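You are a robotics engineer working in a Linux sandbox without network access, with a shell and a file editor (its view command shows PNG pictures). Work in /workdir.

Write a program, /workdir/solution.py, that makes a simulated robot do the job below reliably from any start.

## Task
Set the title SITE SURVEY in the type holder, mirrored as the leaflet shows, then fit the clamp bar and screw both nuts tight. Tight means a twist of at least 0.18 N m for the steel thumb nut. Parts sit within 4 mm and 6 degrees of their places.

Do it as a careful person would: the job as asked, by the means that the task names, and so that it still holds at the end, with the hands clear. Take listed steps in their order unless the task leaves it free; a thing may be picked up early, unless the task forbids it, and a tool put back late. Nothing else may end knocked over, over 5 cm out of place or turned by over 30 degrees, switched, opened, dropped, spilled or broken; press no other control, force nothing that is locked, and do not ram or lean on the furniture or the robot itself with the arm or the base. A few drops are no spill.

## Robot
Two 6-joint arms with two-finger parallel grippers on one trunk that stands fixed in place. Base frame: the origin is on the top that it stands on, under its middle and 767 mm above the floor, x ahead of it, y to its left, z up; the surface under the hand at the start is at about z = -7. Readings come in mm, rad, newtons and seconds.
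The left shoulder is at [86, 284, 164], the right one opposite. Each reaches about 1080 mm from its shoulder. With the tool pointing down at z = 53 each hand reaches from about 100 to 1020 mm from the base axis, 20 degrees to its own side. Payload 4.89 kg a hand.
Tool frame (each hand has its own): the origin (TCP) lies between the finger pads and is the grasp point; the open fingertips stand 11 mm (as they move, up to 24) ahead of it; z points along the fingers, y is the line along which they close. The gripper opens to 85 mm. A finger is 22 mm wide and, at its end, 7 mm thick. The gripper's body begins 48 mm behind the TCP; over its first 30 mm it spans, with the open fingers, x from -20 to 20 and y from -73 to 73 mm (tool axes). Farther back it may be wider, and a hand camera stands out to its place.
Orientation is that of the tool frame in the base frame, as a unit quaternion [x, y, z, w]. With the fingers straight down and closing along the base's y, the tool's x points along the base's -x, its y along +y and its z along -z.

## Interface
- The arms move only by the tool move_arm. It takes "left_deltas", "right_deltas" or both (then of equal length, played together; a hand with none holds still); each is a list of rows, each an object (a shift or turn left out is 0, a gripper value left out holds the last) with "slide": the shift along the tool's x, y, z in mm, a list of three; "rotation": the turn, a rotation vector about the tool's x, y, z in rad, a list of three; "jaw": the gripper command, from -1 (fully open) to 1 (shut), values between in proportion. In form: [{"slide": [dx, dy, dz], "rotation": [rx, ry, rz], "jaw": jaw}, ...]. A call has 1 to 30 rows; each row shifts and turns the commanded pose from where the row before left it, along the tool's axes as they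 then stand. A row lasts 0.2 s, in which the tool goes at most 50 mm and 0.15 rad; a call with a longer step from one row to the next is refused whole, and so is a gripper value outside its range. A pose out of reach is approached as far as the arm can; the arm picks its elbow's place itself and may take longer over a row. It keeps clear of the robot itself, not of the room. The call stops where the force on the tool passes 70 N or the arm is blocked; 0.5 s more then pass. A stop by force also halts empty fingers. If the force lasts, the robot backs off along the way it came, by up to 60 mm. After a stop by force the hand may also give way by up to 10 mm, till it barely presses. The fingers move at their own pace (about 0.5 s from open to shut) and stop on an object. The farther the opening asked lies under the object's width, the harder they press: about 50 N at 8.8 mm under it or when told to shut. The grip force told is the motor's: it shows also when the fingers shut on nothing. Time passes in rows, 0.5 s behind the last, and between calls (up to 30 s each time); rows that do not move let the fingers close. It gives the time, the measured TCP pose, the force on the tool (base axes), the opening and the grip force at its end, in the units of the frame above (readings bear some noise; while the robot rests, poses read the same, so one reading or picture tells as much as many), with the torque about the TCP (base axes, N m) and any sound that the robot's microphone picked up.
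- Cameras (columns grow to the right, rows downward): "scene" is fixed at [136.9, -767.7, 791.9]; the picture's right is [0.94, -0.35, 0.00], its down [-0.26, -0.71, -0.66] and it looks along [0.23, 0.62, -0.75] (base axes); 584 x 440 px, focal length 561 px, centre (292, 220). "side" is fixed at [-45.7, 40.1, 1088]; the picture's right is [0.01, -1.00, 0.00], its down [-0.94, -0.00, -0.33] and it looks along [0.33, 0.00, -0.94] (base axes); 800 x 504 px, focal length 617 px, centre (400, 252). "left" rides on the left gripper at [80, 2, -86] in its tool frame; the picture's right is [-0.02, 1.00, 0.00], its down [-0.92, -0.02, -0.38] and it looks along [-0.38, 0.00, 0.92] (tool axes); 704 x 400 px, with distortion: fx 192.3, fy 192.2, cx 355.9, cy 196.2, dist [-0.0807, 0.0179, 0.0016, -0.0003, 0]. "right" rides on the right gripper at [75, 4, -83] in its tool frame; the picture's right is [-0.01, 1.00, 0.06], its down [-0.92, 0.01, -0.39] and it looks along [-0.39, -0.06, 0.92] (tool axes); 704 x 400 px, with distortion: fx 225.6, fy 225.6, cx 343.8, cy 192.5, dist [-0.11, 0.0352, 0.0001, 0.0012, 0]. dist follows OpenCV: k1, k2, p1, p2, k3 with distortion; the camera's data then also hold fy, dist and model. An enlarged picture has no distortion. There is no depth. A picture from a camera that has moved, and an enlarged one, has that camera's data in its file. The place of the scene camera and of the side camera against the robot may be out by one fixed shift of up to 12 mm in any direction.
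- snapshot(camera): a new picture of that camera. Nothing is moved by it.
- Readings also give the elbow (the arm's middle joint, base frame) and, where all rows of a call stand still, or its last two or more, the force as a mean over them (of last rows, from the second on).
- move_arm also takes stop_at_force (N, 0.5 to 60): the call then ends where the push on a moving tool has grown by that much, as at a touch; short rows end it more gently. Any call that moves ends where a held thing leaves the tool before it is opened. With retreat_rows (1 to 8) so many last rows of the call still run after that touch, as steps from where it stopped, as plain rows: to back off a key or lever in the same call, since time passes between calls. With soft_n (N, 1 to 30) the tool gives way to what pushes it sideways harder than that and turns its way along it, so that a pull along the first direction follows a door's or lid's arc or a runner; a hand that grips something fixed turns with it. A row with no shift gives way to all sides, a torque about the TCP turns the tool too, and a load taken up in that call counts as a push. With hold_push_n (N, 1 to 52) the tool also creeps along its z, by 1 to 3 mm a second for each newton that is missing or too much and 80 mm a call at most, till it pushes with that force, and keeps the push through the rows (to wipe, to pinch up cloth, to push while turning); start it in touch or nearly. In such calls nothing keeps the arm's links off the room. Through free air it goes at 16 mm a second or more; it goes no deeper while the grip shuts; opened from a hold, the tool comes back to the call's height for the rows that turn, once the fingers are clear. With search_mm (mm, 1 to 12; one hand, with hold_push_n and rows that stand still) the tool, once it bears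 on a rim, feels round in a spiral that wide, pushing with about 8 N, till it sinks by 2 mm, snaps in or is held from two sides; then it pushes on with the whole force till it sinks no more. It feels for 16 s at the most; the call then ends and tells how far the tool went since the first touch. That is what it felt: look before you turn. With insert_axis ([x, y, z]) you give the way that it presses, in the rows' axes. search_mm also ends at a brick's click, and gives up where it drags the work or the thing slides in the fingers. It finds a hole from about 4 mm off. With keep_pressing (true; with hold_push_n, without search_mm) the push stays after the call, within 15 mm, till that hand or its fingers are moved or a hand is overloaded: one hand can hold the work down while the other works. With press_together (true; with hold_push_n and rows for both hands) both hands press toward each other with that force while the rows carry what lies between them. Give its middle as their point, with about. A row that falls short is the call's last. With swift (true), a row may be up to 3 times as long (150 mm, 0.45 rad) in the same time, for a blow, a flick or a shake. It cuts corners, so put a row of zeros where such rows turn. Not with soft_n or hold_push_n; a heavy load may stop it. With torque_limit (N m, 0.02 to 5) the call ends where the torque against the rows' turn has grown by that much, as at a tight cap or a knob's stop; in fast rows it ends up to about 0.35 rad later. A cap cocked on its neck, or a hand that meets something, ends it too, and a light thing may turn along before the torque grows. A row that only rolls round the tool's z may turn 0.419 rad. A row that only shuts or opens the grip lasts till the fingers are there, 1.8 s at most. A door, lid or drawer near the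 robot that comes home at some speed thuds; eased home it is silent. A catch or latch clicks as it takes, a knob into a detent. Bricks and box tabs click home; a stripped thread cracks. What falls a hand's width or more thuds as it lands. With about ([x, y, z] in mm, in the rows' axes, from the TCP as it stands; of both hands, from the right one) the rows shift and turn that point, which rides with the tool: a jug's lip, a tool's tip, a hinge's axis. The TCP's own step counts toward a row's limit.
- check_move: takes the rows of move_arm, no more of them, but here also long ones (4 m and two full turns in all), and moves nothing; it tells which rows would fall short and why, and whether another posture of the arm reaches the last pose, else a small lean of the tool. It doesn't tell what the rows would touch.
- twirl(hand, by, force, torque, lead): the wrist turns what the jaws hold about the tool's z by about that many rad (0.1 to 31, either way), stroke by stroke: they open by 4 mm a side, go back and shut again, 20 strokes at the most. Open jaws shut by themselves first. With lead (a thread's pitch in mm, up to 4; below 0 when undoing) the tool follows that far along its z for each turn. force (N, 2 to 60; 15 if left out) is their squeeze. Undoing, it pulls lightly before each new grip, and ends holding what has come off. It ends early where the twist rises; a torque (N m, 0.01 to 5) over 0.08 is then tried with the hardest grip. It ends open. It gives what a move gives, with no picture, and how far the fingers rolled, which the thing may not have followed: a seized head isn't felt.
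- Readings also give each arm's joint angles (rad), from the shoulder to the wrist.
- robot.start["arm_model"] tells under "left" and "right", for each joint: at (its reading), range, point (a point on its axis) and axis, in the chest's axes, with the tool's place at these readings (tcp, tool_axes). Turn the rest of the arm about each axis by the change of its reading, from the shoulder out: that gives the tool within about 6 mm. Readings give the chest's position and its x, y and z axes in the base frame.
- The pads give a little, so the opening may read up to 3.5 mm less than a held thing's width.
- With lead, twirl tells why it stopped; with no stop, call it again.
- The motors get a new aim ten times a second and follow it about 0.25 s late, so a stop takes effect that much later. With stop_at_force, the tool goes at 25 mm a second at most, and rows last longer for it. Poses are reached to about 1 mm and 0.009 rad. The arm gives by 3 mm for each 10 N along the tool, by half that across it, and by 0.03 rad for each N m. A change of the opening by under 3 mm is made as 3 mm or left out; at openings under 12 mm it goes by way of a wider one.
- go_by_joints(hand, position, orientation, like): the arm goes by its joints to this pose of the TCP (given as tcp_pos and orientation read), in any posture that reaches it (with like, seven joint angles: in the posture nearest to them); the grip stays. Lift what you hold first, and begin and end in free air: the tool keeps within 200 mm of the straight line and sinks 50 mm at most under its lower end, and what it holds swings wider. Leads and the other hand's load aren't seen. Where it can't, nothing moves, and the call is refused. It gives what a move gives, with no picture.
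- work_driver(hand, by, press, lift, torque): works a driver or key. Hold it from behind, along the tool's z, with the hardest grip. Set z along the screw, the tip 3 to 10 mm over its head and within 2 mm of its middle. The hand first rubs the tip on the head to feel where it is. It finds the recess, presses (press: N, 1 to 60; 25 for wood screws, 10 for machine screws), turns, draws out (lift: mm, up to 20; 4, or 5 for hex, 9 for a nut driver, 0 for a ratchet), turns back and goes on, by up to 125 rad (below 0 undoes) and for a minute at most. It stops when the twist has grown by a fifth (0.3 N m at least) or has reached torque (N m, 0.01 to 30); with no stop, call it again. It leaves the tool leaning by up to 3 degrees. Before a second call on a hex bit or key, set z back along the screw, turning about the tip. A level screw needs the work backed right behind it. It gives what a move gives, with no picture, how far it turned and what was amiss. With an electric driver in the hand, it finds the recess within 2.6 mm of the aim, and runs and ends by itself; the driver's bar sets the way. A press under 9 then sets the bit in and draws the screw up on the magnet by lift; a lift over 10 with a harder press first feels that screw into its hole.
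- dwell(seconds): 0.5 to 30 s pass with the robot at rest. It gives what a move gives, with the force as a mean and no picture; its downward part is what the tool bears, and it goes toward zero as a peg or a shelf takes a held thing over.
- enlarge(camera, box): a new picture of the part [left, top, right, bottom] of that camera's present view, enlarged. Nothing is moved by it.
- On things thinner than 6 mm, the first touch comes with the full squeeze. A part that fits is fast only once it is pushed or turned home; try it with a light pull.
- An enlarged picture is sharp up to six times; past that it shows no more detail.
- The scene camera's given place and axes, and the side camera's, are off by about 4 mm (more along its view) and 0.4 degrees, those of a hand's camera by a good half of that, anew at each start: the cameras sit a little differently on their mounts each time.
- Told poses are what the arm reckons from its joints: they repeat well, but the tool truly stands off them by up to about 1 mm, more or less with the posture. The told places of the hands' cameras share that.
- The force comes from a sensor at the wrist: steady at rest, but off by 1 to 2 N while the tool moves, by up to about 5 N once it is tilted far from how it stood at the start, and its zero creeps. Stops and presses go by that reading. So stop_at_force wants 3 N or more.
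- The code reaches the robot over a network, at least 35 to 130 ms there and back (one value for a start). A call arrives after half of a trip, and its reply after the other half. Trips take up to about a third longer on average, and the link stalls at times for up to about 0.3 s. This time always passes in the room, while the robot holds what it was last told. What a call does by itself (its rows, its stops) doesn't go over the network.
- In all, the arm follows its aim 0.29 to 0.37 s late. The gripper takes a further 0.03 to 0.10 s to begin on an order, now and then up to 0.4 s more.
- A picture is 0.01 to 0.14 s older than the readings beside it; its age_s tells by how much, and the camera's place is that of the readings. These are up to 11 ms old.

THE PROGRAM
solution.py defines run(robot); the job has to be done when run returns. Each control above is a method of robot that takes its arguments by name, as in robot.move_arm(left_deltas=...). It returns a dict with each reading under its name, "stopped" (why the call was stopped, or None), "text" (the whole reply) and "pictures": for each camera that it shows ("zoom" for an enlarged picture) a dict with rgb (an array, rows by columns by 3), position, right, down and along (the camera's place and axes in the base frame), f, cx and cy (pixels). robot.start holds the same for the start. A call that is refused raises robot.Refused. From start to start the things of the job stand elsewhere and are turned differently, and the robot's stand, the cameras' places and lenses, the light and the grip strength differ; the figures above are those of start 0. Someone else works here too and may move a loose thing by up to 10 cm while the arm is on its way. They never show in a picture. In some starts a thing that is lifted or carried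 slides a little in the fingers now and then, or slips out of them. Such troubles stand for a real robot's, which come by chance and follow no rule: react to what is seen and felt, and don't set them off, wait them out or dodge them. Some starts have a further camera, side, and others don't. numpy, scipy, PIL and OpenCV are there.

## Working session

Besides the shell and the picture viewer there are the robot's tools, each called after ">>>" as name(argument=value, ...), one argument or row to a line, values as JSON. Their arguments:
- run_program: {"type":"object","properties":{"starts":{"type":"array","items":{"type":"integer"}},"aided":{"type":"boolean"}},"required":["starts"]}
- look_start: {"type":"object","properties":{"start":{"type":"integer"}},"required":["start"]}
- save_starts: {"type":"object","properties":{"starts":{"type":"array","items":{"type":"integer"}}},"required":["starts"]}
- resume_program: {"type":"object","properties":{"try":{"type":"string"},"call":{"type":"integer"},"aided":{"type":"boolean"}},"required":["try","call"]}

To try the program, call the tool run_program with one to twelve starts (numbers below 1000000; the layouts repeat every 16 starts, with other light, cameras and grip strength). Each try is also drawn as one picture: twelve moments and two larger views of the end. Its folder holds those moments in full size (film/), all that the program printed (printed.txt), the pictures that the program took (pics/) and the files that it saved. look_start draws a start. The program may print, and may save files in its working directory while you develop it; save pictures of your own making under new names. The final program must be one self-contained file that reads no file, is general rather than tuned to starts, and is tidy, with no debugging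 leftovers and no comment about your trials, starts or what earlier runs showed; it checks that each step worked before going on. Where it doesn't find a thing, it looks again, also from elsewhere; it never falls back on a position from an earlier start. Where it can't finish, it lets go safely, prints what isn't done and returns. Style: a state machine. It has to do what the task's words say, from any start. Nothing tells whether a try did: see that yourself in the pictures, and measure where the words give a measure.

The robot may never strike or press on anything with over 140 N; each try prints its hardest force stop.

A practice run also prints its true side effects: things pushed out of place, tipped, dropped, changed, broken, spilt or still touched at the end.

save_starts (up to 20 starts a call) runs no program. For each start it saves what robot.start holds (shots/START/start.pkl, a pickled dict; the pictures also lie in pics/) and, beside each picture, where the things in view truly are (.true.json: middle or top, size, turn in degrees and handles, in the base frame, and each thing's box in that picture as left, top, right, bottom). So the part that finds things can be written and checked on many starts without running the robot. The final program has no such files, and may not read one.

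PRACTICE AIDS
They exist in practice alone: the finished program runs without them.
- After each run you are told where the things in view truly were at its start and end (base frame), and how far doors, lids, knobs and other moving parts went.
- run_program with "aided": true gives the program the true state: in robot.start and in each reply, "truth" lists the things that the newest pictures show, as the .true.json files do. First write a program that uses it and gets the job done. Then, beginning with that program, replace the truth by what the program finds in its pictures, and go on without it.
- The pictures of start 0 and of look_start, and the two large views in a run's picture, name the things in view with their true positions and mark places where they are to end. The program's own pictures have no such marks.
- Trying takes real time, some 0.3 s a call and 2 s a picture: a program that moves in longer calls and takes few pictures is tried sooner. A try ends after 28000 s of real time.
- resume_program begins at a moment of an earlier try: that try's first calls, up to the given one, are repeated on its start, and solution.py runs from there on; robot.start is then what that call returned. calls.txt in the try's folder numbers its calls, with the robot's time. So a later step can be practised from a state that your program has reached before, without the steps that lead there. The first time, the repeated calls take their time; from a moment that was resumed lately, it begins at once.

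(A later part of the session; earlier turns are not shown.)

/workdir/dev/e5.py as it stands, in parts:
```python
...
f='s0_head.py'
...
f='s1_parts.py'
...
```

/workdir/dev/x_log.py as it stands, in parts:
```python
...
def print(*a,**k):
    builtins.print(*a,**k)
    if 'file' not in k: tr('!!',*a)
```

>>> run_program(
  starts=[1122,1123,1124,1126,1127,1128,1129,1130,1131,1132],
)

```text
start 1122: the program ran to its end; ended at 1399 s after 857 calls; force stops 0; side effects: none; picture: runs/055_start1122/film.png
truly, at the start (base frame, mm): type holder middle [369.0, -101.0, 7.0], turned 176.0 degrees; brass letter s middle [307.0, 337.0, 11.0], turned -84.0 degrees; brass letter i middle [481.0, -230.0, 11.0], turned -85.0 degrees; brass letter t middle [459.0, 241.0, 5.0], turned -43.0 degrees; brass letter e middle [290.0, 129.0, 11.0], turned 107.0 degrees; brass space middle [393.0, -200.0, 9.0], turned 51.0 degrees; brass letter s middle [472.0, 183.0, 5.0], turned -20.0 degrees; brass letter u middle [201.0, 92.0, 2.0], turned 51.0 degrees; brass letter r middle [188.0, -256.0, 5.0], turned -143.0 degrees; brass letter v middle [163.0, 154.0, 5.0], turned -121.0 degrees; brass letter e middle [345.0, -247.0, 11.0], turned -30.0 degrees; brass letter y middle [326.0, 198.0, 11.0], turned 79.0 degrees; clamp bar middle [346.0, -420.0, 8.0], turned 120.0 degrees; steel thumb nut middle [290.0, -215.0, 5.0], turned -40.0 degrees; steel thumb nut middle [464.0, -295.0, 5.0], turned 108.0 degrees; brass letter o middle [390.0, 167.0, 13.0], turned -88.0 degrees
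truly, at the end (base frame, mm): type holder middle [358.0, -104.0, 7.0], turned 176.0 degrees; brass letter s middle [287.0, -106.0, 15.0], turned 176.0 degrees; brass letter i middle [298.0, -107.0, 15.0], turned 176.0 degrees; brass letter t middle [310.0, -108.0, 15.0], turned 176.0 degrees; brass letter e middle [323.0, -109.0, 15.0], turned 176.0 degrees; brass space middle [335.0, -110.0, 14.0], turned -4.0 degrees; brass letter s middle [347.0, -110.0, 15.0], turned 176.0 degrees; brass letter u middle [361.0, -111.0, 15.0], turned 176.0 degrees; brass letter r middle [377.0, -113.0, 15.0], turned 176.0 degrees; brass letter v middle [393.0, -114.0, 15.0], turned 176.0 degrees; brass letter e middle [408.0, -115.0, 15.0], turned 176.0 degrees; brass letter y middle [424.0, -116.0, 15.0], turned 176.0 degrees; clamp bar middle [360.0, -89.0, 16.0], turned 176.0 degrees; steel thumb nut middle [465.0, -98.0, 20.0], turned 175.0 degrees; steel thumb nut middle [253.0, -82.0, 20.0], turned 6.0 degrees; brass letter n middle [382.0, 315.0, 12.0], turned -86.0 degrees
truly, parts that move: old report foot prong turns from 0 (shut) to 90 (open) degrees: 90 at the start, 90 to 90 on the way, 90 at the end
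The title is set and clamped.

start 1123: the program ran to its end; ended at 1298 s after 774 calls; force stops 0; side effects: none; picture: runs/055_start1123/film.png
truly, at the start (base frame, mm): type holder middle [349.0, 26.0, 6.0], turned 1.0 degrees; brass letter s middle [485.0, 224.0, 3.0], turned -124.0 degrees; brass letter i middle [410.0, -230.0, 9.0], turned -141.0 degrees; brass letter t middle [495.0, 161.0, 3.0], turned 178.0 degrees; brass letter e middle [290.0, -248.0, 9.0], turned 103.0 degrees; brass space middle [333.0, 370.0, 8.0], turned 88.0 degrees; brass letter s middle [383.0, 163.0, 9.0], turned -109.0 degrees; brass letter u middle [181.0, 287.0, 3.0], turned 12.0 degrees; brass letter r middle [330.0, -178.0, 3.0], turned -90.0 degrees; brass letter v middle [353.0, -376.0, 9.0], turned 106.0 degrees; brass letter e middle [384.0, -177.0, 3.0], turned -177.0 degrees; brass letter y middle [362.0, -288.0, 9.0], turned -31.0 degrees; clamp bar middle [292.0, 218.0, 12.0], turned 80.0 degrees; steel thumb nut middle [413.0, 297.0, 3.0], turned 122.0 degrees; steel thumb nut middle [344.0, 159.0, 3.0], turned 102.0 degrees; pencil middle [633.0, 395.0, 72.0], turned -10.0 degrees
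truly, at the end (base frame, mm): type holder middle [349.0, 26.0, 6.0], turned 1.0 degrees; brass letter s middle [360.0, 34.0, 14.0], turned 1.0 degrees; brass letter i middle [410.0, 35.0, 14.0], turned 1.0 degrees; brass letter t middle [398.0, 35.0, 14.0], turned 1.0 degrees; brass letter e middle [384.0, 35.0, 14.0], turned 1.0 degrees; brass space middle [372.0, 35.0, 13.0], turned -179.0 degrees; brass letter s middle [421.0, 35.0, 14.0], turned 1.0 degrees; brass letter u middle [346.0, 34.0, 14.0], turned 1.0 degrees; brass letter r middle [330.0, 34.0, 14.0], turned 1.0 degrees; brass letter v middle [313.0, 33.0, 14.0], turned 1.0 degrees; brass letter e middle [298.0, 33.0, 14.0], turned 1.0 degrees; brass letter y middle [282.0, 33.0, 14.0], turned 1.0 degrees; clamp bar middle [349.0, 12.0, 15.0], turned 1.0 degrees; steel thumb nut middle [241.0, 10.0, 19.0], turned 74.0 degrees; steel thumb nut middle [457.0, 14.0, 19.0], turned 104.0 degrees; punch lever middle [262.0, 704.0, 104.0], turned to -0.0 degrees (shut 0.0, open 25.0)
truly, parts that move: punch lever turns from 0 (shut) to 25 (open) degrees: -0 at the start, -0 to -0 on the way, -0 at the end
SET_PIECE: the right arm stopped: stopped in row 30 (right hand): the held thing left the tool; the commanded pose is now the measured one.
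The letter S sits badly in the fingers and is taken anew.
FIT_BAR: the clamp bar does not go over the studs.
The title is set and clamped.

start 1124: the program ran to its end; ended at 1417 s after 822 calls; force stops 0; side effects: none; picture: runs/055_start1124/film.png
truly, at the start (base frame, mm): type holder middle [314.0, 27.0, 8.0], turned -46.0 degrees; brass letter s middle [239.0, 323.0, 12.0], turned 6.0 degrees; brass letter i middle [360.0, -379.0, 6.0], turned 37.0 degrees; brass letter t middle [442.0, 165.0, 6.0], turned -39.0 degrees; brass letter e middle [430.0, 230.0, 6.0], turned 1.0 degrees; brass space middle [451.0, -269.0, 10.0], turned -58.0 degrees; brass letter s middle [265.0, -286.0, 12.0], turned 162.0 degrees; brass letter u middle [143.0, 277.0, 6.0], turned 2.0 degrees; brass letter r middle [167.0, -294.0, 6.0], turned -82.0 degrees; brass letter v middle [290.0, 335.0, 12.0], turned 26.0 degrees; brass letter e middle [281.0, 280.0, 12.0], turned 28.0 degrees; brass letter y middle [235.0, 252.0, 12.0], turned -143.0 degrees; clamp bar middle [307.0, -339.0, 17.0], turned -172.0 degrees; steel thumb nut middle [264.0, -191.0, 5.0], turned 59.0 degrees; steel thumb nut middle [301.0, -382.0, -1.0], turned 38.0 degrees; type leaflet middle [614.0, 65.0, 137.0], turned -95.0 degrees
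truly, at the end (base frame, mm): type holder middle [312.0, 24.0, 8.0], turned -45.0 degrees; brass letter s middle [372.0, -25.0, 17.0], turned -45.0 degrees; brass letter i middle [363.0, -16.0, 17.0], turned -45.0 degrees; brass letter t middle [354.0, -7.0, 17.0], turned -45.0 degrees; brass letter e middle [280.0, 69.0, 17.0], turned -45.0 degrees; brass space middle [335.0, 13.0, 15.0], turned -45.0 degrees; brass letter s middle [326.0, 22.0, 17.0], turned -45.0 degrees; brass letter u middle [316.0, 32.0, 17.0], turned -45.0 degrees; brass letter r middle [303.0, 44.0, 17.0], turned -45.0 degrees; brass letter v middle [292.0, 57.0, 17.0], turned -45.0 degrees; brass letter e middle [344.0, 4.0, 17.0], turned -45.0 degrees; brass letter y middle [268.0, 81.0, 17.0], turned -45.0 degrees; clamp bar middle [301.0, 13.0, 18.0], turned -45.0 degrees; steel thumb nut middle [221.0, 95.0, 22.0], turned 67.0 degrees; steel thumb nut middle [382.0, -68.0, 22.0], turned 67.0 degrees; brass letter n middle [323.0, 389.0, 12.0], turned -75.0 degrees
truly, parts that move: old report foot prong turns from 0 (shut) to 90 (open) degrees: 90 at the start, 90 to 90 on the way, 90 at the end; old report foot prong root turns from 0 (shut) to 75 (open) degrees: -0 at the start, -0 to -0 on the way, -0 at the end
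The title is set and clamped.

start 1126: the program ran to its end; ended at 1288 s after 753 calls; force stops 0; side effects: none; picture: runs/055_start1126/film.png
truly, at the start (base frame, mm): type holder middle [356.0, 22.0, 11.0], turned -179.0 degrees; brass letter s middle [220.0, 346.0, 9.0], turned -124.0 degrees; brass letter i middle [481.0, -215.0, 15.0], turned -156.0 degrees; brass letter t middle [402.0, -307.0, 15.0], turned -121.0 degrees; brass letter e middle [481.0, 183.0, 15.0], turned -92.0 degrees; brass space middle [349.0, -306.0, 13.0], turned -41.0 degrees; brass letter s middle [341.0, 309.0, 15.0], turned -102.0 degrees; brass letter u middle [365.0, 416.0, 9.0], turned 135.0 degrees; brass letter r middle [382.0, -216.0, 15.0], turned -45.0 degrees; brass letter v middle [504.0, 252.0, 12.0], turned 135.0 degrees; brass letter e middle [431.0, 289.0, 15.0], turned -132.0 degrees; brass letter y middle [357.0, 187.0, 15.0], turned -42.0 degrees; clamp bar middle [186.0, -309.0, 14.0], turned 168.0 degrees; steel thumb nut middle [183.0, -150.0, 3.0], turned -72.0 degrees; steel thumb nut middle [381.0, -361.0, 9.0], turned -28.0 degrees; brass letter l middle [452.0, -189.0, 16.0], turned -92.0 degrees
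truly, at the end (base frame, mm): type holder middle [350.0, 20.0, 11.0], turned -179.0 degrees; brass letter s middle [278.0, 11.0, 20.0], turned -179.0 degrees; brass letter i middle [289.0, 11.0, 20.0], turned -179.0 degrees; brass letter t middle [301.0, 11.0, 20.0], turned -179.0 degrees; brass letter e middle [402.0, 13.0, 20.0], turned -179.0 degrees; brass space middle [328.0, 12.0, 18.0], turned 1.0 degrees; brass letter s middle [339.0, 12.0, 20.0], turned -179.0 degrees; brass letter u middle [354.0, 12.0, 20.0], turned -179.0 degrees; brass letter r middle [370.0, 12.0, 20.0], turned -179.0 degrees; brass letter v middle [386.0, 13.0, 20.0], turned -179.0 degrees; brass letter e middle [315.0, 11.0, 20.0], turned -179.0 degrees; brass letter y middle [418.0, 13.0, 20.0], turned -179.0 degrees; clamp bar middle [350.0, 35.0, 21.0], turned -179.0 degrees; steel thumb nut middle [241.0, 33.0, 24.0], turned 112.0 degrees; steel thumb nut middle [459.0, 36.0, 24.0], turned -174.0 degrees; brass letter n middle [457.0, 332.0, 14.0], turned -91.0 degrees
truly, parts that move: old report foot prong turns from 0 (shut) to 90 (open) degrees: 90 at the start, 90 to 90 on the way, 90 at the end; old report foot prong root turns from 0 (shut) to 75 (open) degrees: -0 at the start, -0 to -0 on the way, -0 at the end
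The title is set and clamped.

start 1127: the program ran to its end; ended at 1448 s after 920 calls; force stops 0; side effects: none; picture: runs/055_start1127/film.png
truly, at the start (base frame, mm): type holder middle [360.0, 3.0, 8.0], turned -11.0 degrees; brass letter s middle [271.0, 426.0, 5.0], turned -178.0 degrees; brass letter i middle [477.0, -163.0, 5.0], turned 146.0 degrees; brass letter t middle [533.0, 224.0, 5.0], turned 107.0 degrees; brass letter e middle [367.0, -250.0, 11.0], turned 153.0 degrees; brass space middle [272.0, 216.0, 9.0], turned 155.0 degrees; brass letter s middle [236.0, 186.0, 5.0], turned 23.0 degrees; brass letter u middle [551.0, 356.0, 5.0], turned 49.0 degrees; brass letter r middle [392.0, 314.0, 11.0], turned -106.0 degrees; brass letter v middle [406.0, -262.0, 11.0], turned -16.0 degrees; brass letter e middle [223.0, -336.0, 11.0], turned -104.0 degrees; brass letter y middle [302.0, 245.0, 11.0], turned -94.0 degrees; clamp bar middle [403.0, -366.0, 16.0], turned -50.0 degrees; steel thumb nut middle [302.0, -261.0, 5.0], turned 103.0 degrees; steel thumb nut middle [184.0, -179.0, -2.0], turned -50.0 degrees; brass letter o middle [447.0, 221.0, 11.0], turned -99.0 degrees
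truly, at the end (base frame, mm): type holder middle [363.0, 2.0, 8.0], turned -11.0 degrees; brass letter s middle [440.0, -5.0, 16.0], turned -11.0 degrees; brass letter i middle [428.0, -3.0, 16.0], turned 169.0 degrees; brass letter t middle [415.0, 0.0, 16.0], turned -11.0 degrees; brass letter e middle [401.0, 2.0, 16.0], turned -11.0 degrees; brass space middle [388.0, 5.0, 14.0], turned 169.0 degrees; brass letter s middle [376.0, 8.0, 16.0], turned -11.0 degrees; brass letter u middle [361.0, 11.0, 16.0], turned -11.0 degrees; brass letter r middle [344.0, 14.0, 16.0], turned -11.0 degrees; brass letter v middle [327.0, 17.0, 16.0], turned -11.0 degrees; brass letter e middle [311.0, 20.0, 16.0], turned -11.0 degrees; brass letter y middle [294.0, 24.0, 16.0], turned -11.0 degrees; clamp bar middle [360.0, -13.0, 17.0], turned 169.0 degrees; steel thumb nut middle [247.0, 9.0, 21.0], turned 2.0 degrees; steel thumb nut middle [473.0, -36.0, 21.0], turned 145.0 degrees; brass letter n middle [466.0, 353.0, 11.0], turned -97.0 degrees
truly, parts that move: old report foot prong turns from 0 (shut) to 90 (open) degrees: 90 at the start, 90 to 90 on the way, 90 at the end
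SET_PIECE: the left arm stopped: stopped in row 6 (left hand): the held thing left the tool; the commanded pose is now the measured one.
The letter E sits badly in the fingers and is taken anew.
PICK: the left arm stopped: stopped in row 4 (left hand): the held thing left the tool; the commanded pose is now the measured one.
The thumb nut sits badly in the fingers and is taken anew.
The title is set and clamped.

start 1128: the program ran to its end; ended at 1476 s after 913 calls; force stops 0; side effects: none; picture: runs/055_start1128/film.png
truly, at the start (base frame, mm): type holder middle [318.0, -25.0, 7.0], turned -46.0 degrees; brass letter s middle [386.0, -238.0, 11.0], turned 172.0 degrees; brass letter i middle [500.0, -332.0, 11.0], turned -67.0 degrees; brass letter t middle [307.0, 225.0, 11.0], turned -174.0 degrees; brass letter e middle [310.0, 323.0, 11.0], turned 2.0 degrees; brass space middle [340.0, 280.0, 9.0], turned -85.0 degrees; brass letter s middle [516.0, 307.0, 4.0], turned 130.0 degrees; brass letter u middle [219.0, 333.0, 4.0], turned -180.0 degrees; brass letter r middle [198.0, -290.0, 4.0], turned 122.0 degrees; brass letter v middle [469.0, 254.0, 11.0], turned 74.0 degrees; brass letter e middle [469.0, -271.0, 11.0], turned -102.0 degrees; brass letter y middle [265.0, 284.0, 11.0], turned -127.0 degrees; clamp bar middle [390.0, -422.0, 14.0], turned 168.0 degrees; steel thumb nut middle [426.0, -348.0, 4.0], turned -51.0 degrees; steel thumb nut middle [465.0, -379.0, 4.0], turned 116.0 degrees; type leaflet middle [667.0, -16.0, 117.0], turned -77.0 degrees
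truly, at the end (base frame, mm): type holder middle [317.0, -27.0, 7.0], turned -46.0 degrees; brass letter s middle [379.0, -80.0, 16.0], turned -46.0 degrees; brass letter i middle [371.0, -70.0, 16.0], turned -46.0 degrees; brass letter t middle [361.0, -61.0, 16.0], turned -46.0 degrees; brass letter e middle [351.0, -49.0, 16.0], turned -46.0 degrees; brass space middle [341.0, -39.0, 14.0], turned 134.0 degrees; brass letter s middle [332.0, -30.0, 16.0], turned -46.0 degrees; brass letter u middle [321.0, -18.0, 16.0], turned -46.0 degrees; brass letter r middle [309.0, -5.0, 16.0], turned -46.0 degrees; brass letter v middle [296.0, 8.0, 16.0], turned -46.0 degrees; brass letter e middle [284.0, 20.0, 16.0], turned -46.0 degrees; brass letter y middle [271.0, 33.0, 16.0], turned -46.0 degrees; clamp bar middle [305.0, -38.0, 17.0], turned -46.0 degrees; steel thumb nut middle [389.0, -126.0, 21.0], turned 119.0 degrees; steel thumb nut middle [222.0, 50.0, 21.0], turned -13.0 degrees; clamp board middle [374.0, -306.0, -1.0], turned -103.0 degrees
truly, parts that move: punch lever turns from 0 (shut) to 25 (open) degrees: -0 at the start, -0 to -0 on the way, -0 at the end
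SET_PIECE: the left arm stopped: stopped in row 7 (left hand): the held thing left the tool; the commanded pose is now the measured one.
The letter S sits badly in the fingers and is taken anew.
The letter R sits badly in the fingers and is taken anew.
The thumb nut sits badly in the fingers and is taken anew.
The title is set and clamped.

start 1129: the program ran to its end; ended at 1776 s after 1123 calls; force stops 0; side effects: none; picture: runs/055_start1129/film.png
truly, at the start (base frame, mm): type holder middle [333.0, 59.0, 12.0], turned 33.0 degrees; brass letter s middle [173.0, 268.0, 15.0], turned -150.0 degrees; brass letter i middle [354.0, -105.0, 10.0], turned -156.0 degrees; brass letter t middle [233.0, 410.0, 15.0], turned -168.0 degrees; brass letter e middle [290.0, 443.0, 10.0], turned 117.0 degrees; brass space middle [251.0, -277.0, 14.0], turned -120.0 degrees; brass letter s middle [219.0, 265.0, 15.0], turned 180.0 degrees; brass letter u middle [410.0, 367.0, 10.0], turned 102.0 degrees; brass letter r middle [265.0, -363.0, 16.0], turned 168.0 degrees; brass letter v middle [285.0, 240.0, 15.0], turned -5.0 degrees; brass letter e middle [202.0, -270.0, 10.0], turned -76.0 degrees; brass letter y middle [206.0, 353.0, 15.0], turned -180.0 degrees; clamp bar middle [380.0, -317.0, 21.0], turned 8.0 degrees; steel thumb nut middle [403.0, -243.0, 9.0], turned -52.0 degrees; steel thumb nut middle [193.0, -209.0, 3.0], turned -101.0 degrees; punch lever middle [289.0, 809.0, 109.0], turned to -0.0 degrees (shut 0.0, open 25.0)
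truly, at the end (base frame, mm): type holder middle [333.0, 59.0, 12.0], turned 33.0 degrees; brass letter s middle [393.0, 108.0, 21.0], turned 33.0 degrees; brass letter i middle [383.0, 102.0, 21.0], turned -147.0 degrees; brass letter t middle [372.0, 95.0, 21.0], turned 33.0 degrees; brass letter e middle [360.0, 87.0, 21.0], turned 33.0 degrees; brass space middle [349.0, 79.0, 19.0], turned 33.0 degrees; brass letter s middle [339.0, 73.0, 21.0], turned 33.0 degrees; brass letter u middle [326.0, 64.0, 21.0], turned 33.0 degrees; brass letter r middle [312.0, 55.0, 21.0], turned 33.0 degrees; brass letter v middle [298.0, 46.0, 21.0], turned 33.0 degrees; brass letter e middle [284.0, 36.0, 21.0], turned 33.0 degrees; brass letter y middle [270.0, 27.0, 21.0], turned 33.0 degrees; clamp bar middle [342.0, 47.0, 22.0], turned 33.0 degrees; steel thumb nut middle [246.0, -16.0, 26.0], turned 10.0 degrees; steel thumb nut middle [437.0, 110.0, 26.0], turned -74.0 degrees; brass letter n middle [332.0, 380.0, 16.0], turned -84.0 degrees
truly, parts that move: punch lever turns from 0 (shut) to 25 (open) degrees: -0 at the start, -0 to -0 on the way, -0 at the end
PICK: the right arm stopped: stopped in row 3 (right hand): the held thing left the tool; the commanded pose is now the measured one.
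PUT_DOWN: the right arm stopped: stopped in row 5 (right hand): the held thing left the tool; the commanded pose is now the measured one.
SET_PIECE: the left arm stopped: stopped in row 15 (left hand): the held thing left the tool; the commanded pose is now the measured one.
The title is set and clamped.

start 1130: the program ran to its end; ended at 1489 s after 903 calls; force stops 0; side effects: none; picture: runs/055_start1130/film.png
truly, at the start (base frame, mm): type holder middle [451.0, 45.0, 11.0], turned -61.0 degrees; brass letter s middle [320.0, 372.0, 15.0], turned 24.0 degrees; brass letter i middle [197.0, -224.0, 8.0], turned -109.0 degrees; brass letter t middle [538.0, 281.0, 4.0], turned 166.0 degrees; brass letter e middle [370.0, 324.0, 15.0], turned -172.0 degrees; brass space middle [214.0, -109.0, 7.0], turned -126.0 degrees; brass letter s middle [289.0, 236.0, 15.0], turned -112.0 degrees; brass letter u middle [341.0, -283.0, 14.0], turned -176.0 degrees; brass letter r middle [513.0, -161.0, 7.0], turned -91.0 degrees; brass letter v middle [504.0, 353.0, 15.0], turned 166.0 degrees; brass letter e middle [450.0, 371.0, 15.0], turned -5.0 degrees; brass letter y middle [230.0, 238.0, 8.0], turned -168.0 degrees; clamp bar middle [467.0, -327.0, 17.0], turned 19.0 degrees; steel thumb nut middle [448.0, -267.0, 8.0], turned -56.0 degrees; steel thumb nut middle [332.0, -189.0, 8.0], turned -155.0 degrees; pencil middle [697.0, 431.0, 73.0], turned 5.0 degrees
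truly, at the end (base frame, mm): type holder middle [453.0, 41.0, 11.0], turned -62.0 degrees; brass letter s middle [495.0, -19.0, 19.0], turned -62.0 degrees; brass letter i middle [489.0, -10.0, 19.0], turned -62.0 degrees; brass letter t middle [484.0, 1.0, 19.0], turned -62.0 degrees; brass letter e middle [435.0, 91.0, 19.0], turned -62.0 degrees; brass space middle [471.0, 25.0, 18.0], turned -62.0 degrees; brass letter s middle [465.0, 35.0, 19.0], turned -62.0 degrees; brass letter u middle [458.0, 48.0, 19.0], turned -62.0 degrees; brass letter r middle [450.0, 62.0, 19.0], turned -62.0 degrees; brass letter v middle [442.0, 77.0, 19.0], turned -62.0 degrees; brass letter e middle [477.0, 14.0, 19.0], turned -62.0 degrees; brass letter y middle [427.0, 105.0, 19.0], turned -62.0 degrees; clamp bar middle [440.0, 34.0, 20.0], turned -61.0 degrees; steel thumb nut middle [387.0, 131.0, 24.0], turned 122.0 degrees; steel thumb nut middle [493.0, -62.0, 24.0], turned -18.0 degrees; cover letter middle [297.0, -569.0, -2.0], its own corners [[181.0, -701.0, -2.0], [397.0, -714.0, -2.0], [413.0, -436.0, -2.0], [198.0, -423.0, -3.0]], 100% lying open
The title is set and clamped.

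start 1131: the program ran to its end; ended at 1276 s after 733 calls; force stops 0; side effects: none; picture: runs/055_start1131/film.png
truly, at the start (base frame, mm): type holder middle [395.0, 14.0, 5.0], turned -27.0 degrees; brass letter s middle [259.0, 281.0, 8.0], turned 160.0 degrees; brass letter i middle [340.0, 273.0, 8.0], turned 133.0 degrees; brass letter t middle [258.0, 132.0, 2.0], turned 49.0 degrees; brass letter e middle [469.0, 336.0, 2.0], turned 125.0 degrees; brass space middle [532.0, -260.0, 6.0], turned -125.0 degrees; brass letter s middle [329.0, -231.0, 8.0], turned 30.0 degrees; brass letter u middle [475.0, 244.0, 2.0], turned 22.0 degrees; brass letter r middle [499.0, -381.0, 2.0], turned 12.0 degrees; brass letter v middle [398.0, 390.0, 8.0], turned 50.0 degrees; brass letter e middle [552.0, -168.0, 2.0], turned -168.0 degrees; brass letter y middle [276.0, 398.0, 2.0], turned -45.0 degrees; clamp bar middle [289.0, -346.0, 6.0], turned -136.0 degrees; steel thumb nut middle [476.0, -245.0, 2.0], turned -168.0 degrees; steel thumb nut middle [250.0, -157.0, -4.0], turned -83.0 degrees; type leaflet middle [675.0, 110.0, 119.0], turned -97.0 degrees
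truly, at the end (base frame, mm): type holder middle [399.0, 12.0, 5.0], turned -27.0 degrees; brass letter s middle [468.0, -13.0, 13.0], turned -27.0 degrees; brass letter i middle [458.0, -8.0, 13.0], turned 153.0 degrees; brass letter t middle [447.0, -3.0, 13.0], turned -27.0 degrees; brass letter e middle [434.0, 3.0, 13.0], turned -27.0 degrees; brass space middle [423.0, 9.0, 11.0], turned -27.0 degrees; brass letter s middle [413.0, 14.0, 13.0], turned -27.0 degrees; brass letter u middle [400.0, 20.0, 13.0], turned -27.0 degrees; brass letter r middle [386.0, 28.0, 13.0], turned -27.0 degrees; brass letter v middle [371.0, 35.0, 13.0], turned -27.0 degrees; brass letter e middle [357.0, 42.0, 13.0], turned -27.0 degrees; brass letter y middle [343.0, 49.0, 13.0], turned -27.0 degrees; clamp bar middle [393.0, -1.0, 14.0], turned -27.0 degrees; steel thumb nut middle [295.0, 48.0, 18.0], turned 120.0 degrees; steel thumb nut middle [490.0, -50.0, 18.0], turned 160.0 degrees; brass letter n middle [387.0, 354.0, 9.0], turned -80.0 degrees
The title is set and clamped.

start 1132: the program ran to its end; ended at 1419 s after 782 calls; force stops 0; side effects: none; picture: runs/055_start1132/film.png
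truly, at the start (base frame, mm): type holder middle [351.0, 3.0, 12.0], turned 161.0 degrees; brass letter s middle [464.0, 110.0, 15.0], turned 21.0 degrees; brass letter i middle [317.0, -438.0, 9.0], turned 151.0 degrees; brass letter t middle [278.0, 271.0, 15.0], turned -167.0 degrees; brass letter e middle [201.0, 117.0, 9.0], turned -81.0 degrees; brass space middle [410.0, -440.0, 8.0], turned -156.0 degrees; brass letter s middle [389.0, 145.0, 15.0], turned 44.0 degrees; brass letter u middle [363.0, -335.0, 15.0], turned -67.0 degrees; brass letter r middle [460.0, 202.0, 15.0], turned -58.0 degrees; brass letter v middle [232.0, 283.0, 9.0], turned 9.0 degrees; brass letter e middle [242.0, -198.0, 9.0], turned 105.0 degrees; brass letter y middle [352.0, 154.0, 15.0], turned -49.0 degrees; clamp bar middle [214.0, -387.0, 11.0], turned -107.0 degrees; steel thumb nut middle [382.0, -291.0, 9.0], turned 12.0 degrees; steel thumb nut middle [466.0, -176.0, 4.0], turned -73.0 degrees; pencil middle [706.0, 373.0, 79.0], turned -37.0 degrees
truly, at the end (base frame, mm): type holder middle [351.0, 3.0, 12.0], turned 161.0 degrees; brass letter s middle [338.0, 0.0, 20.0], turned 161.0 degrees; brass letter i middle [292.0, 15.0, 20.0], turned 161.0 degrees; brass letter t middle [303.0, 11.0, 20.0], turned 161.0 degrees; brass letter e middle [316.0, 7.0, 20.0], turned 161.0 degrees; brass space middle [327.0, 3.0, 18.0], turned 161.0 degrees; brass letter s middle [282.0, 19.0, 20.0], turned 161.0 degrees; brass letter u middle [351.0, -5.0, 20.0], turned 161.0 degrees; brass letter r middle [365.0, -11.0, 20.0], turned 161.0 degrees; brass letter v middle [381.0, -16.0, 20.0], turned 161.0 degrees; brass letter e middle [395.0, -21.0, 20.0], turned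 161.0 degrees; brass letter y middle [409.0, -26.0, 20.0], turned 161.0 degrees; clamp bar middle [355.0, 16.0, 21.0], turned -19.0 degrees; steel thumb nut middle [455.0, -19.0, 24.0], turned -162.0 degrees; steel thumb nut middle [256.0, 51.0, 24.0], turned 118.0 degrees; punch lever middle [361.0, 670.0, 110.0], turned to -0.0 degrees (shut 0.0, open 25.0)
truly, parts that move: punch lever turns from 0 (shut) to 25 (open) degrees: -0 at the start, -0 to -0 on the way, -0 at the end
PICK: the fingers met something on their way down.
PICK: the fingers met something on their way down.
The title is set and clamped.
```

```bash
cd /workdir; cp solution.py dev/solution_055.txt; cat dev/endv.py; python3 dev/endv.py 055; python3 -c "
import cv2;print(cv2.imread('/workdir/pics/a.png').shape)"
```

```text
import sys,glob,cv2,numpy as np
# endv.py RUNPREFIX: the review views (one of each end and the middle) of each try -> pics/a.png
rows=[]
for d in sorted(glob.glob(f'/workdir/runs/{sys.argv[1]}*')):
    if 'clamped' not in open(d+'/printed.txt').read() and len(sys.argv)<3: continue
    fs=sorted(glob.glob(d+'/pics/*zoom*.png'),key=lambda f:int(f.split('/')[-1].split('_')[0]))
    ims=[cv2.resize(cv2.imread(fs[i]),(320,182),interpolation=cv2.INTER_AREA) for i in (-5,-4,-1,-3,-2)]
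    cv2.putText(ims[0],d.split('start')[-1],(3,18),0,.6,(0,0,255),2);rows.append(np.hstack(ims))
cv2.imwrite('/workdir/pics/a.png',np.vstack(rows))
(1820, 1600, 3)
```

View /workdir/pics/a.png

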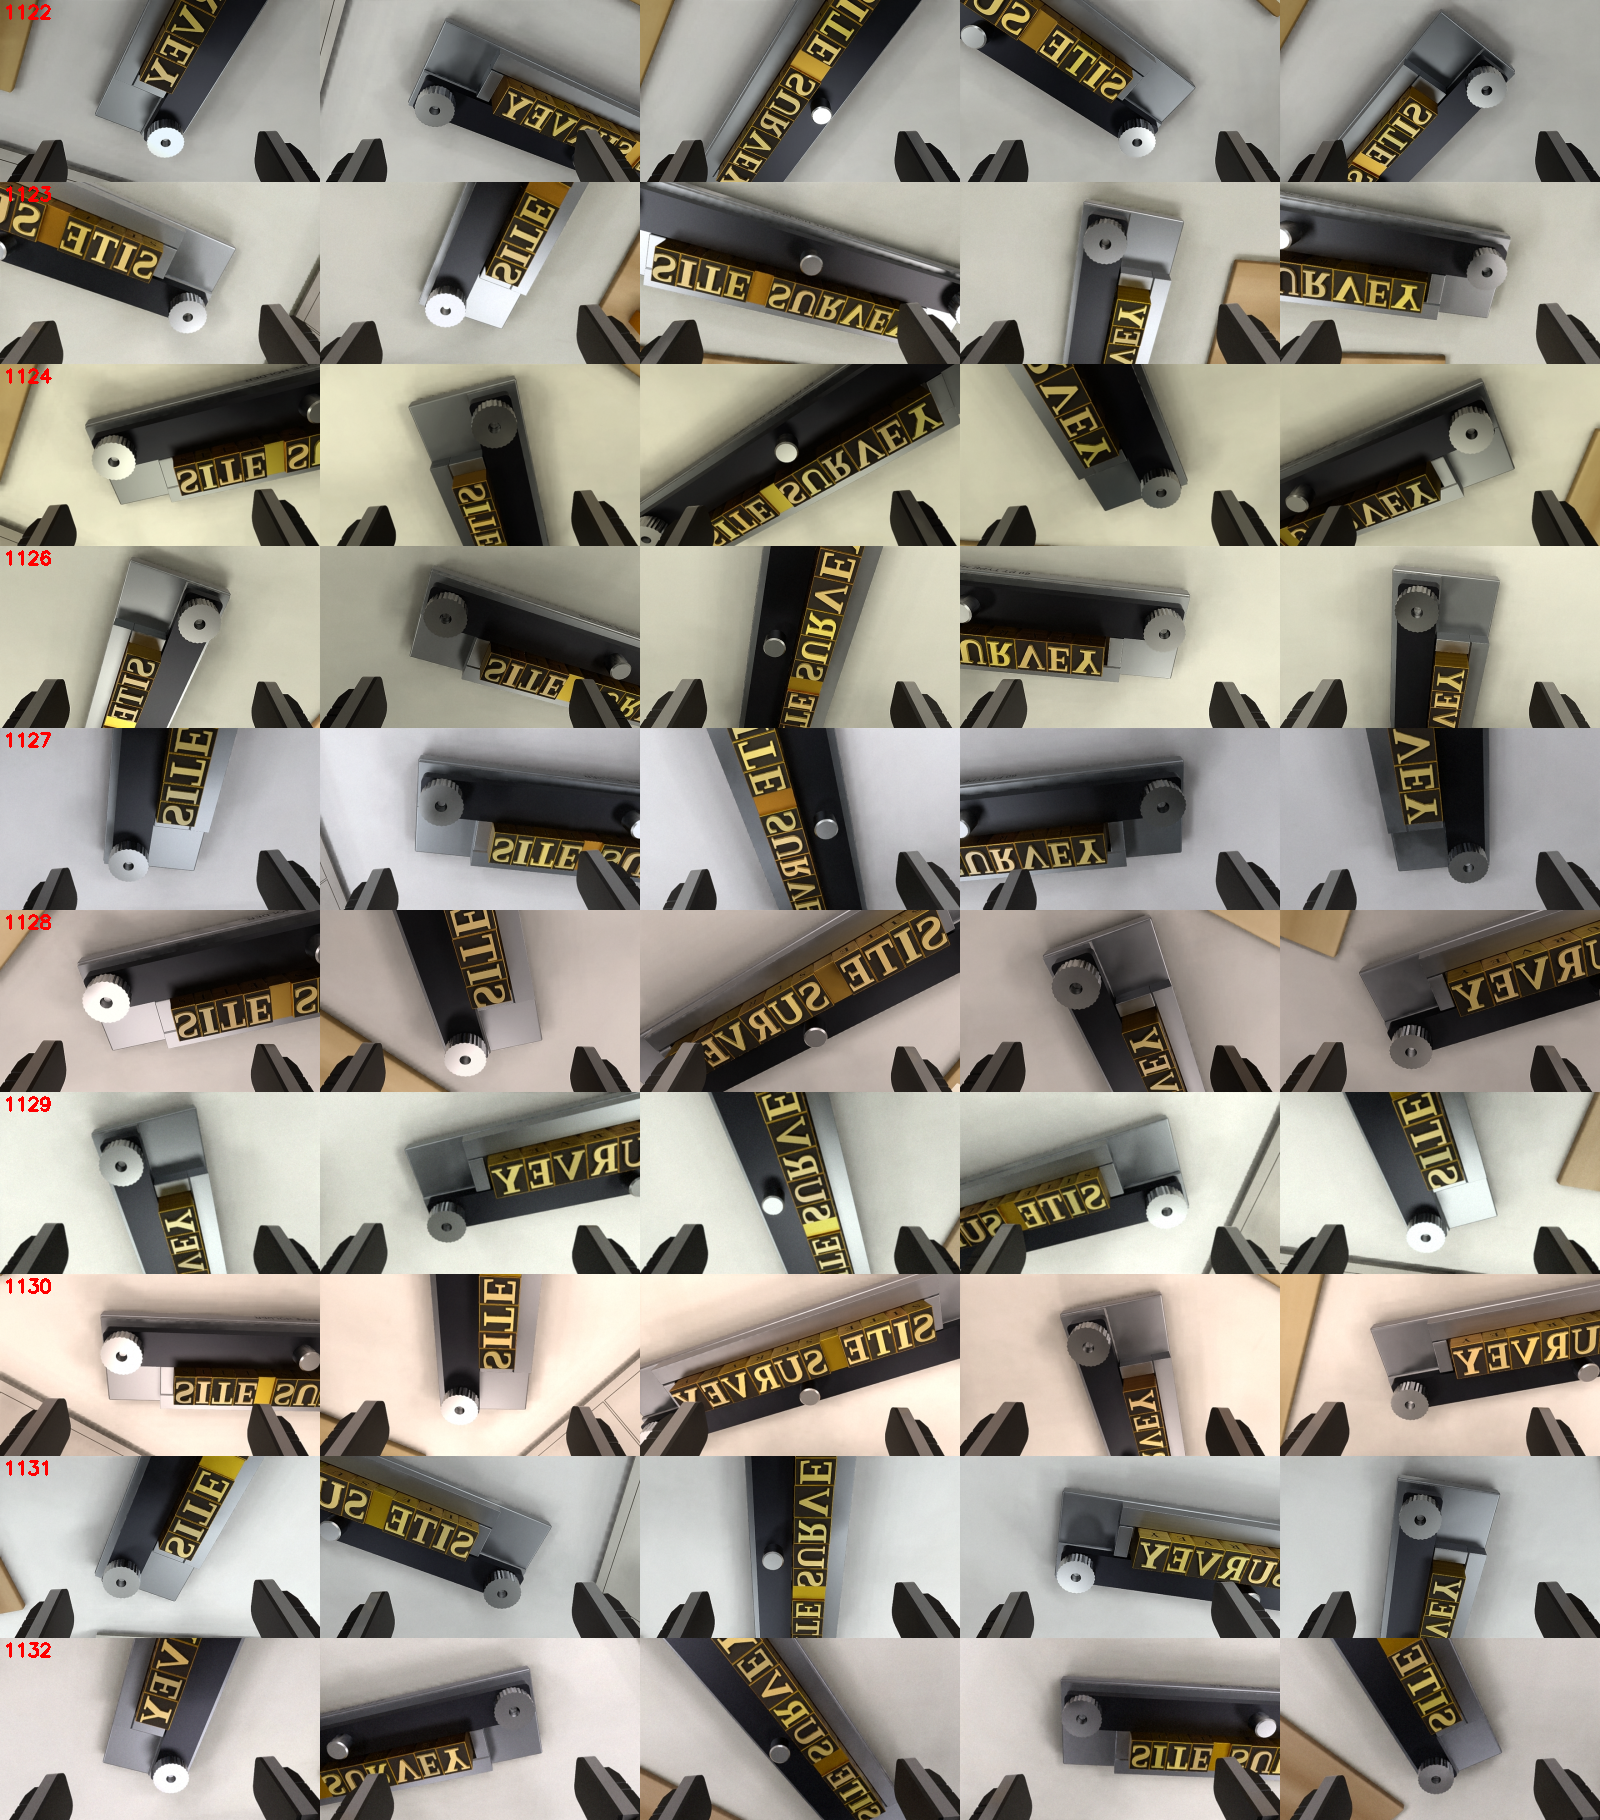

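```bash
cd /workdir; echo ---; grep -n -i "symmetr\|SYMMETR" solution.py | head; echo ---; grep -n -E "open\(|pickle|imwrite|imread|truth|np\.load|np\.save|TODO|debug|\bstart [0-9]|trial|\brun 0" solution.py; echo "--- comments"; grep -n "#" solution.py | head -70; echo "--- prints"; grep -n "print(" solution.py; sed -n 1,32p solution.py; cmp solution.py dev/solution_055.txt && echo same
```

```text
---
1246:    """The part in each of the frames that its symmetry makes alike."""
---
--- comments
32:# ---------------------------------------------------------------- geometry
247:# ---------------------------------------------------------------- the gripper
285:# ---------------------------------------------------------------- the parts, at their nominal size
312:# The letters' outlines as they read; each corner is two digits across and two digits up.
366:# What goes where on the holder, in the order of the work. Mirrored, the title runs from +x to -x.
383:# ---------------------------------------------------------------- pictures and edge fitting
615:# ---------------------------------------------------------------- telling the type pieces
761:# ---------------------------------------------------------------- the survey from above
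952:# ---------------------------------------------------------------- the arms
1167:# ---------------------------------------------------------------- room to move, and ways to hold a part
1340:# ---------------------------------------------------------------- what is on the desk, and getting about on it
1411:    # -------------------------------- moving
1459:    # -------------------------------- looking
1686:    # -------------------------------- choosing
1780:# ---------------------------------------------------------------- the job
1891:    # -------------------------------- finding the parts
1946:    # -------------------------------- handling
2164:    # -------------------------------- setbacks, and the end
--- prints
1679:                print(f"A place could not be inspected: {setback}.")
1832:                print(f"{state.name}: {setback}.")
1835:        print("Not in place: " + ", ".join(map(words_for, undone)) if undone else "The title is set and clamped.")
2011:        print(f"The {words_for(self.load.name)} sits badly in the fingers and is taken anew.")
"""Sets the title SITE SURVEY in the type holder, fits the clamp bar and tightens both nuts.

The hands' cameras map the desk, and each part is located by fitting a model of its edges to
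close views. The state machine, Job, then fills the seats on the holder one after the other:

    PREPARE -> SURVEY -> CHOOSE -> FEEL -> CHOOSE
    CHOOSE -> PICK -> SET_PIECE -> VERIFY -> CHOOSE
                   -> FIT_BAR -> VERIFY -> CHOOSE
                   -> PLACE_NUT -> START_NUT -> RUN_DOWN -> TIGHTEN -> VERIFY -> CHOOSE
                   -> PUT_DOWN -> RECHECK -> CHOOSE   (to take a part anew)
    a setback in any of these -> RECOVER -> RECHECK -> CHOOSE
    all seats filled -> REVIEW -> LEAVE
    too many setbacks -> GIVE_UP -> LEAVE

Lengths are in mm and angles in degrees, but for what goes to the robot.
"""

import copy
import itertools
from collections import Counter
from contextlib import suppress
from dataclasses import dataclass, replace
from enum import Enum, auto
from functools import cached_property, lru_cache

import cv2
import numpy as np
from scipy.spatial import cKDTree
from scipy.spatial.distance import cdist
from scipy.spatial.transform import Rotation

# ---------------------------------------------------------------- geometry
same
```

View /workdir/runs/055_start1129/film.png

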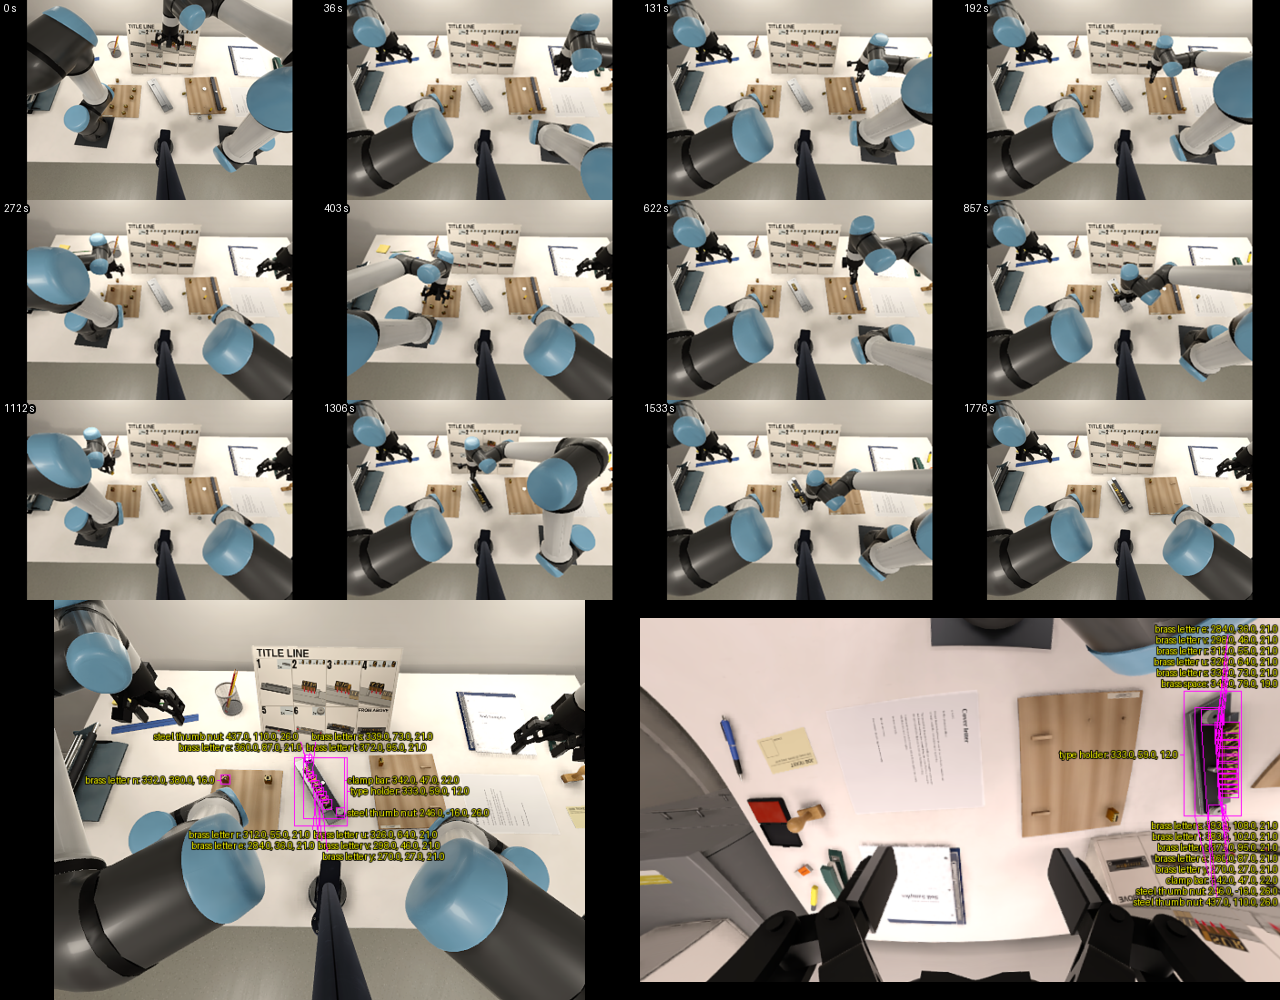

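```bash
cd /workdir; sed -n 1243,1256p solution.py; python3 - <<'EOF'
import glob,cv2,numpy as np
ims=[]
for s,i in ((1127,-4),(1129,-3),(1131,-4),(1126,-4),(1130,-1),(1128,-1)):
    fs=sorted(glob.glob(f'/workdir/runs/055_start{s}/pics/*zoom*.png'),key=lambda f:int(f.split('/')[-1].split('_')[0]))
    im=cv2.resize(cv2.imread(fs[i]),(660,375),interpolation=cv2.INTER_AREA);cv2.putText(im,str(s),(3,22),0,.8,(0,0,255),2);ims.append(im)
cv2.imwrite('/workdir/pics/a.png',np.vstack([np.hstack(ims[:3]),np.hstack(ims[3:])]))
EOF
```

```text
def variants(part):
    """The part in each of the frames that its symmetry makes alike."""
    count = {"nut": 24, "bar": 2, "I": 2, " ": 2}.get(part.name, 1)
    return [part.turned(turn(Z, 360 * i / count)) for i in range(count)]


def seating_holds(part):
    """The holds with which the fingers clear the holder and what is on it, and the width between them.

    A piece is held with the pads' edges just short of the side that meets its neighbour.
    """
    scale = part.scale
```

View /workdir/pics/a.png

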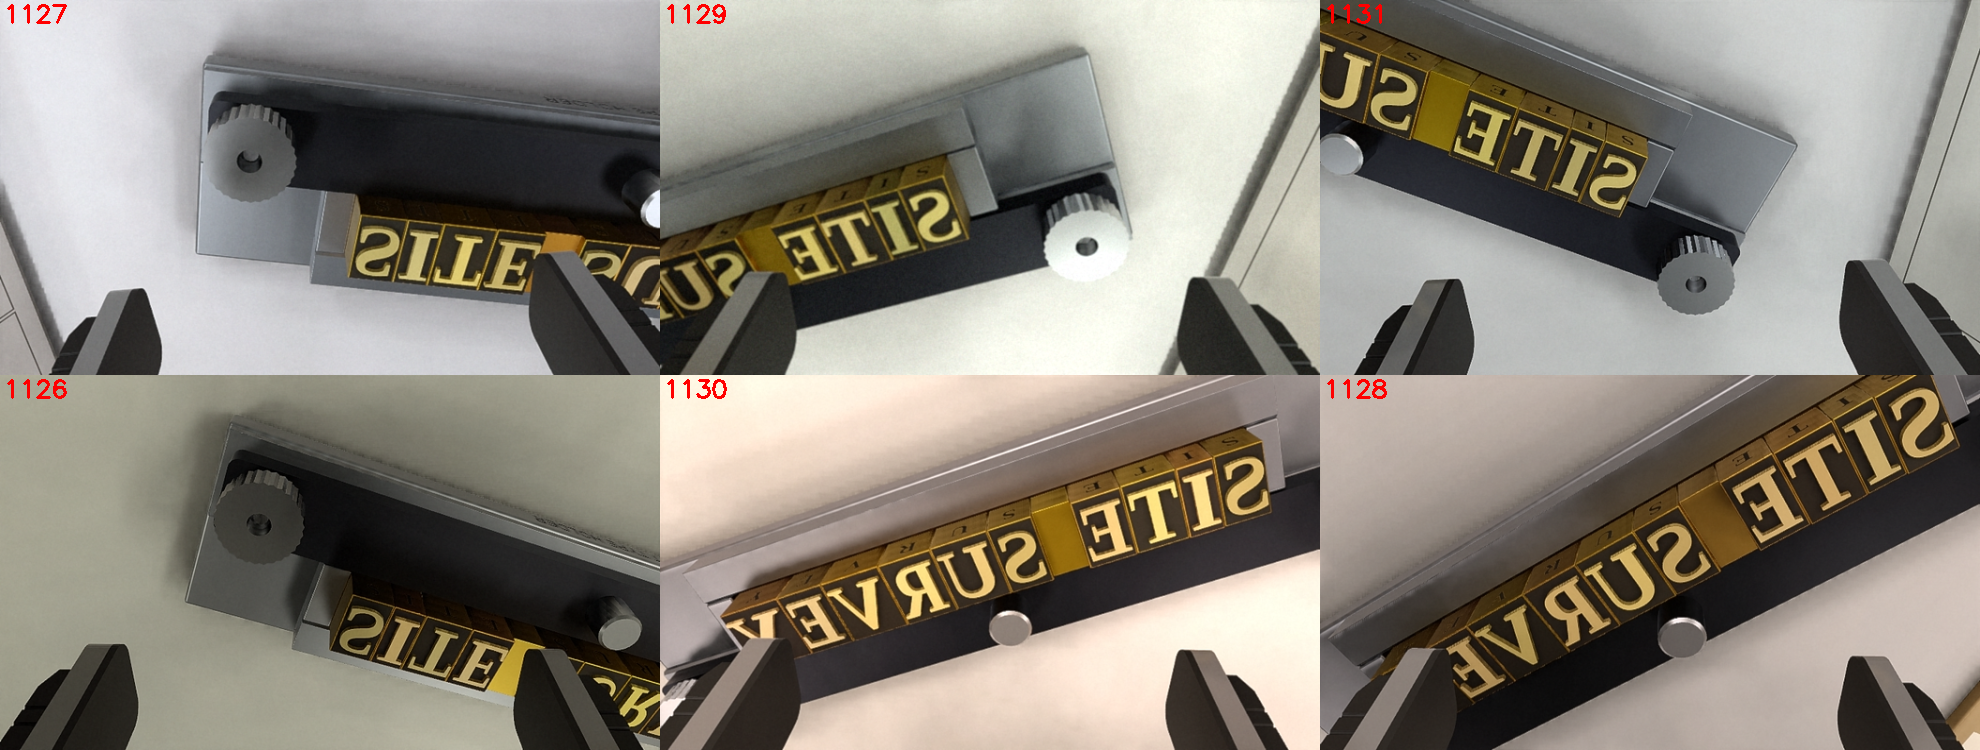

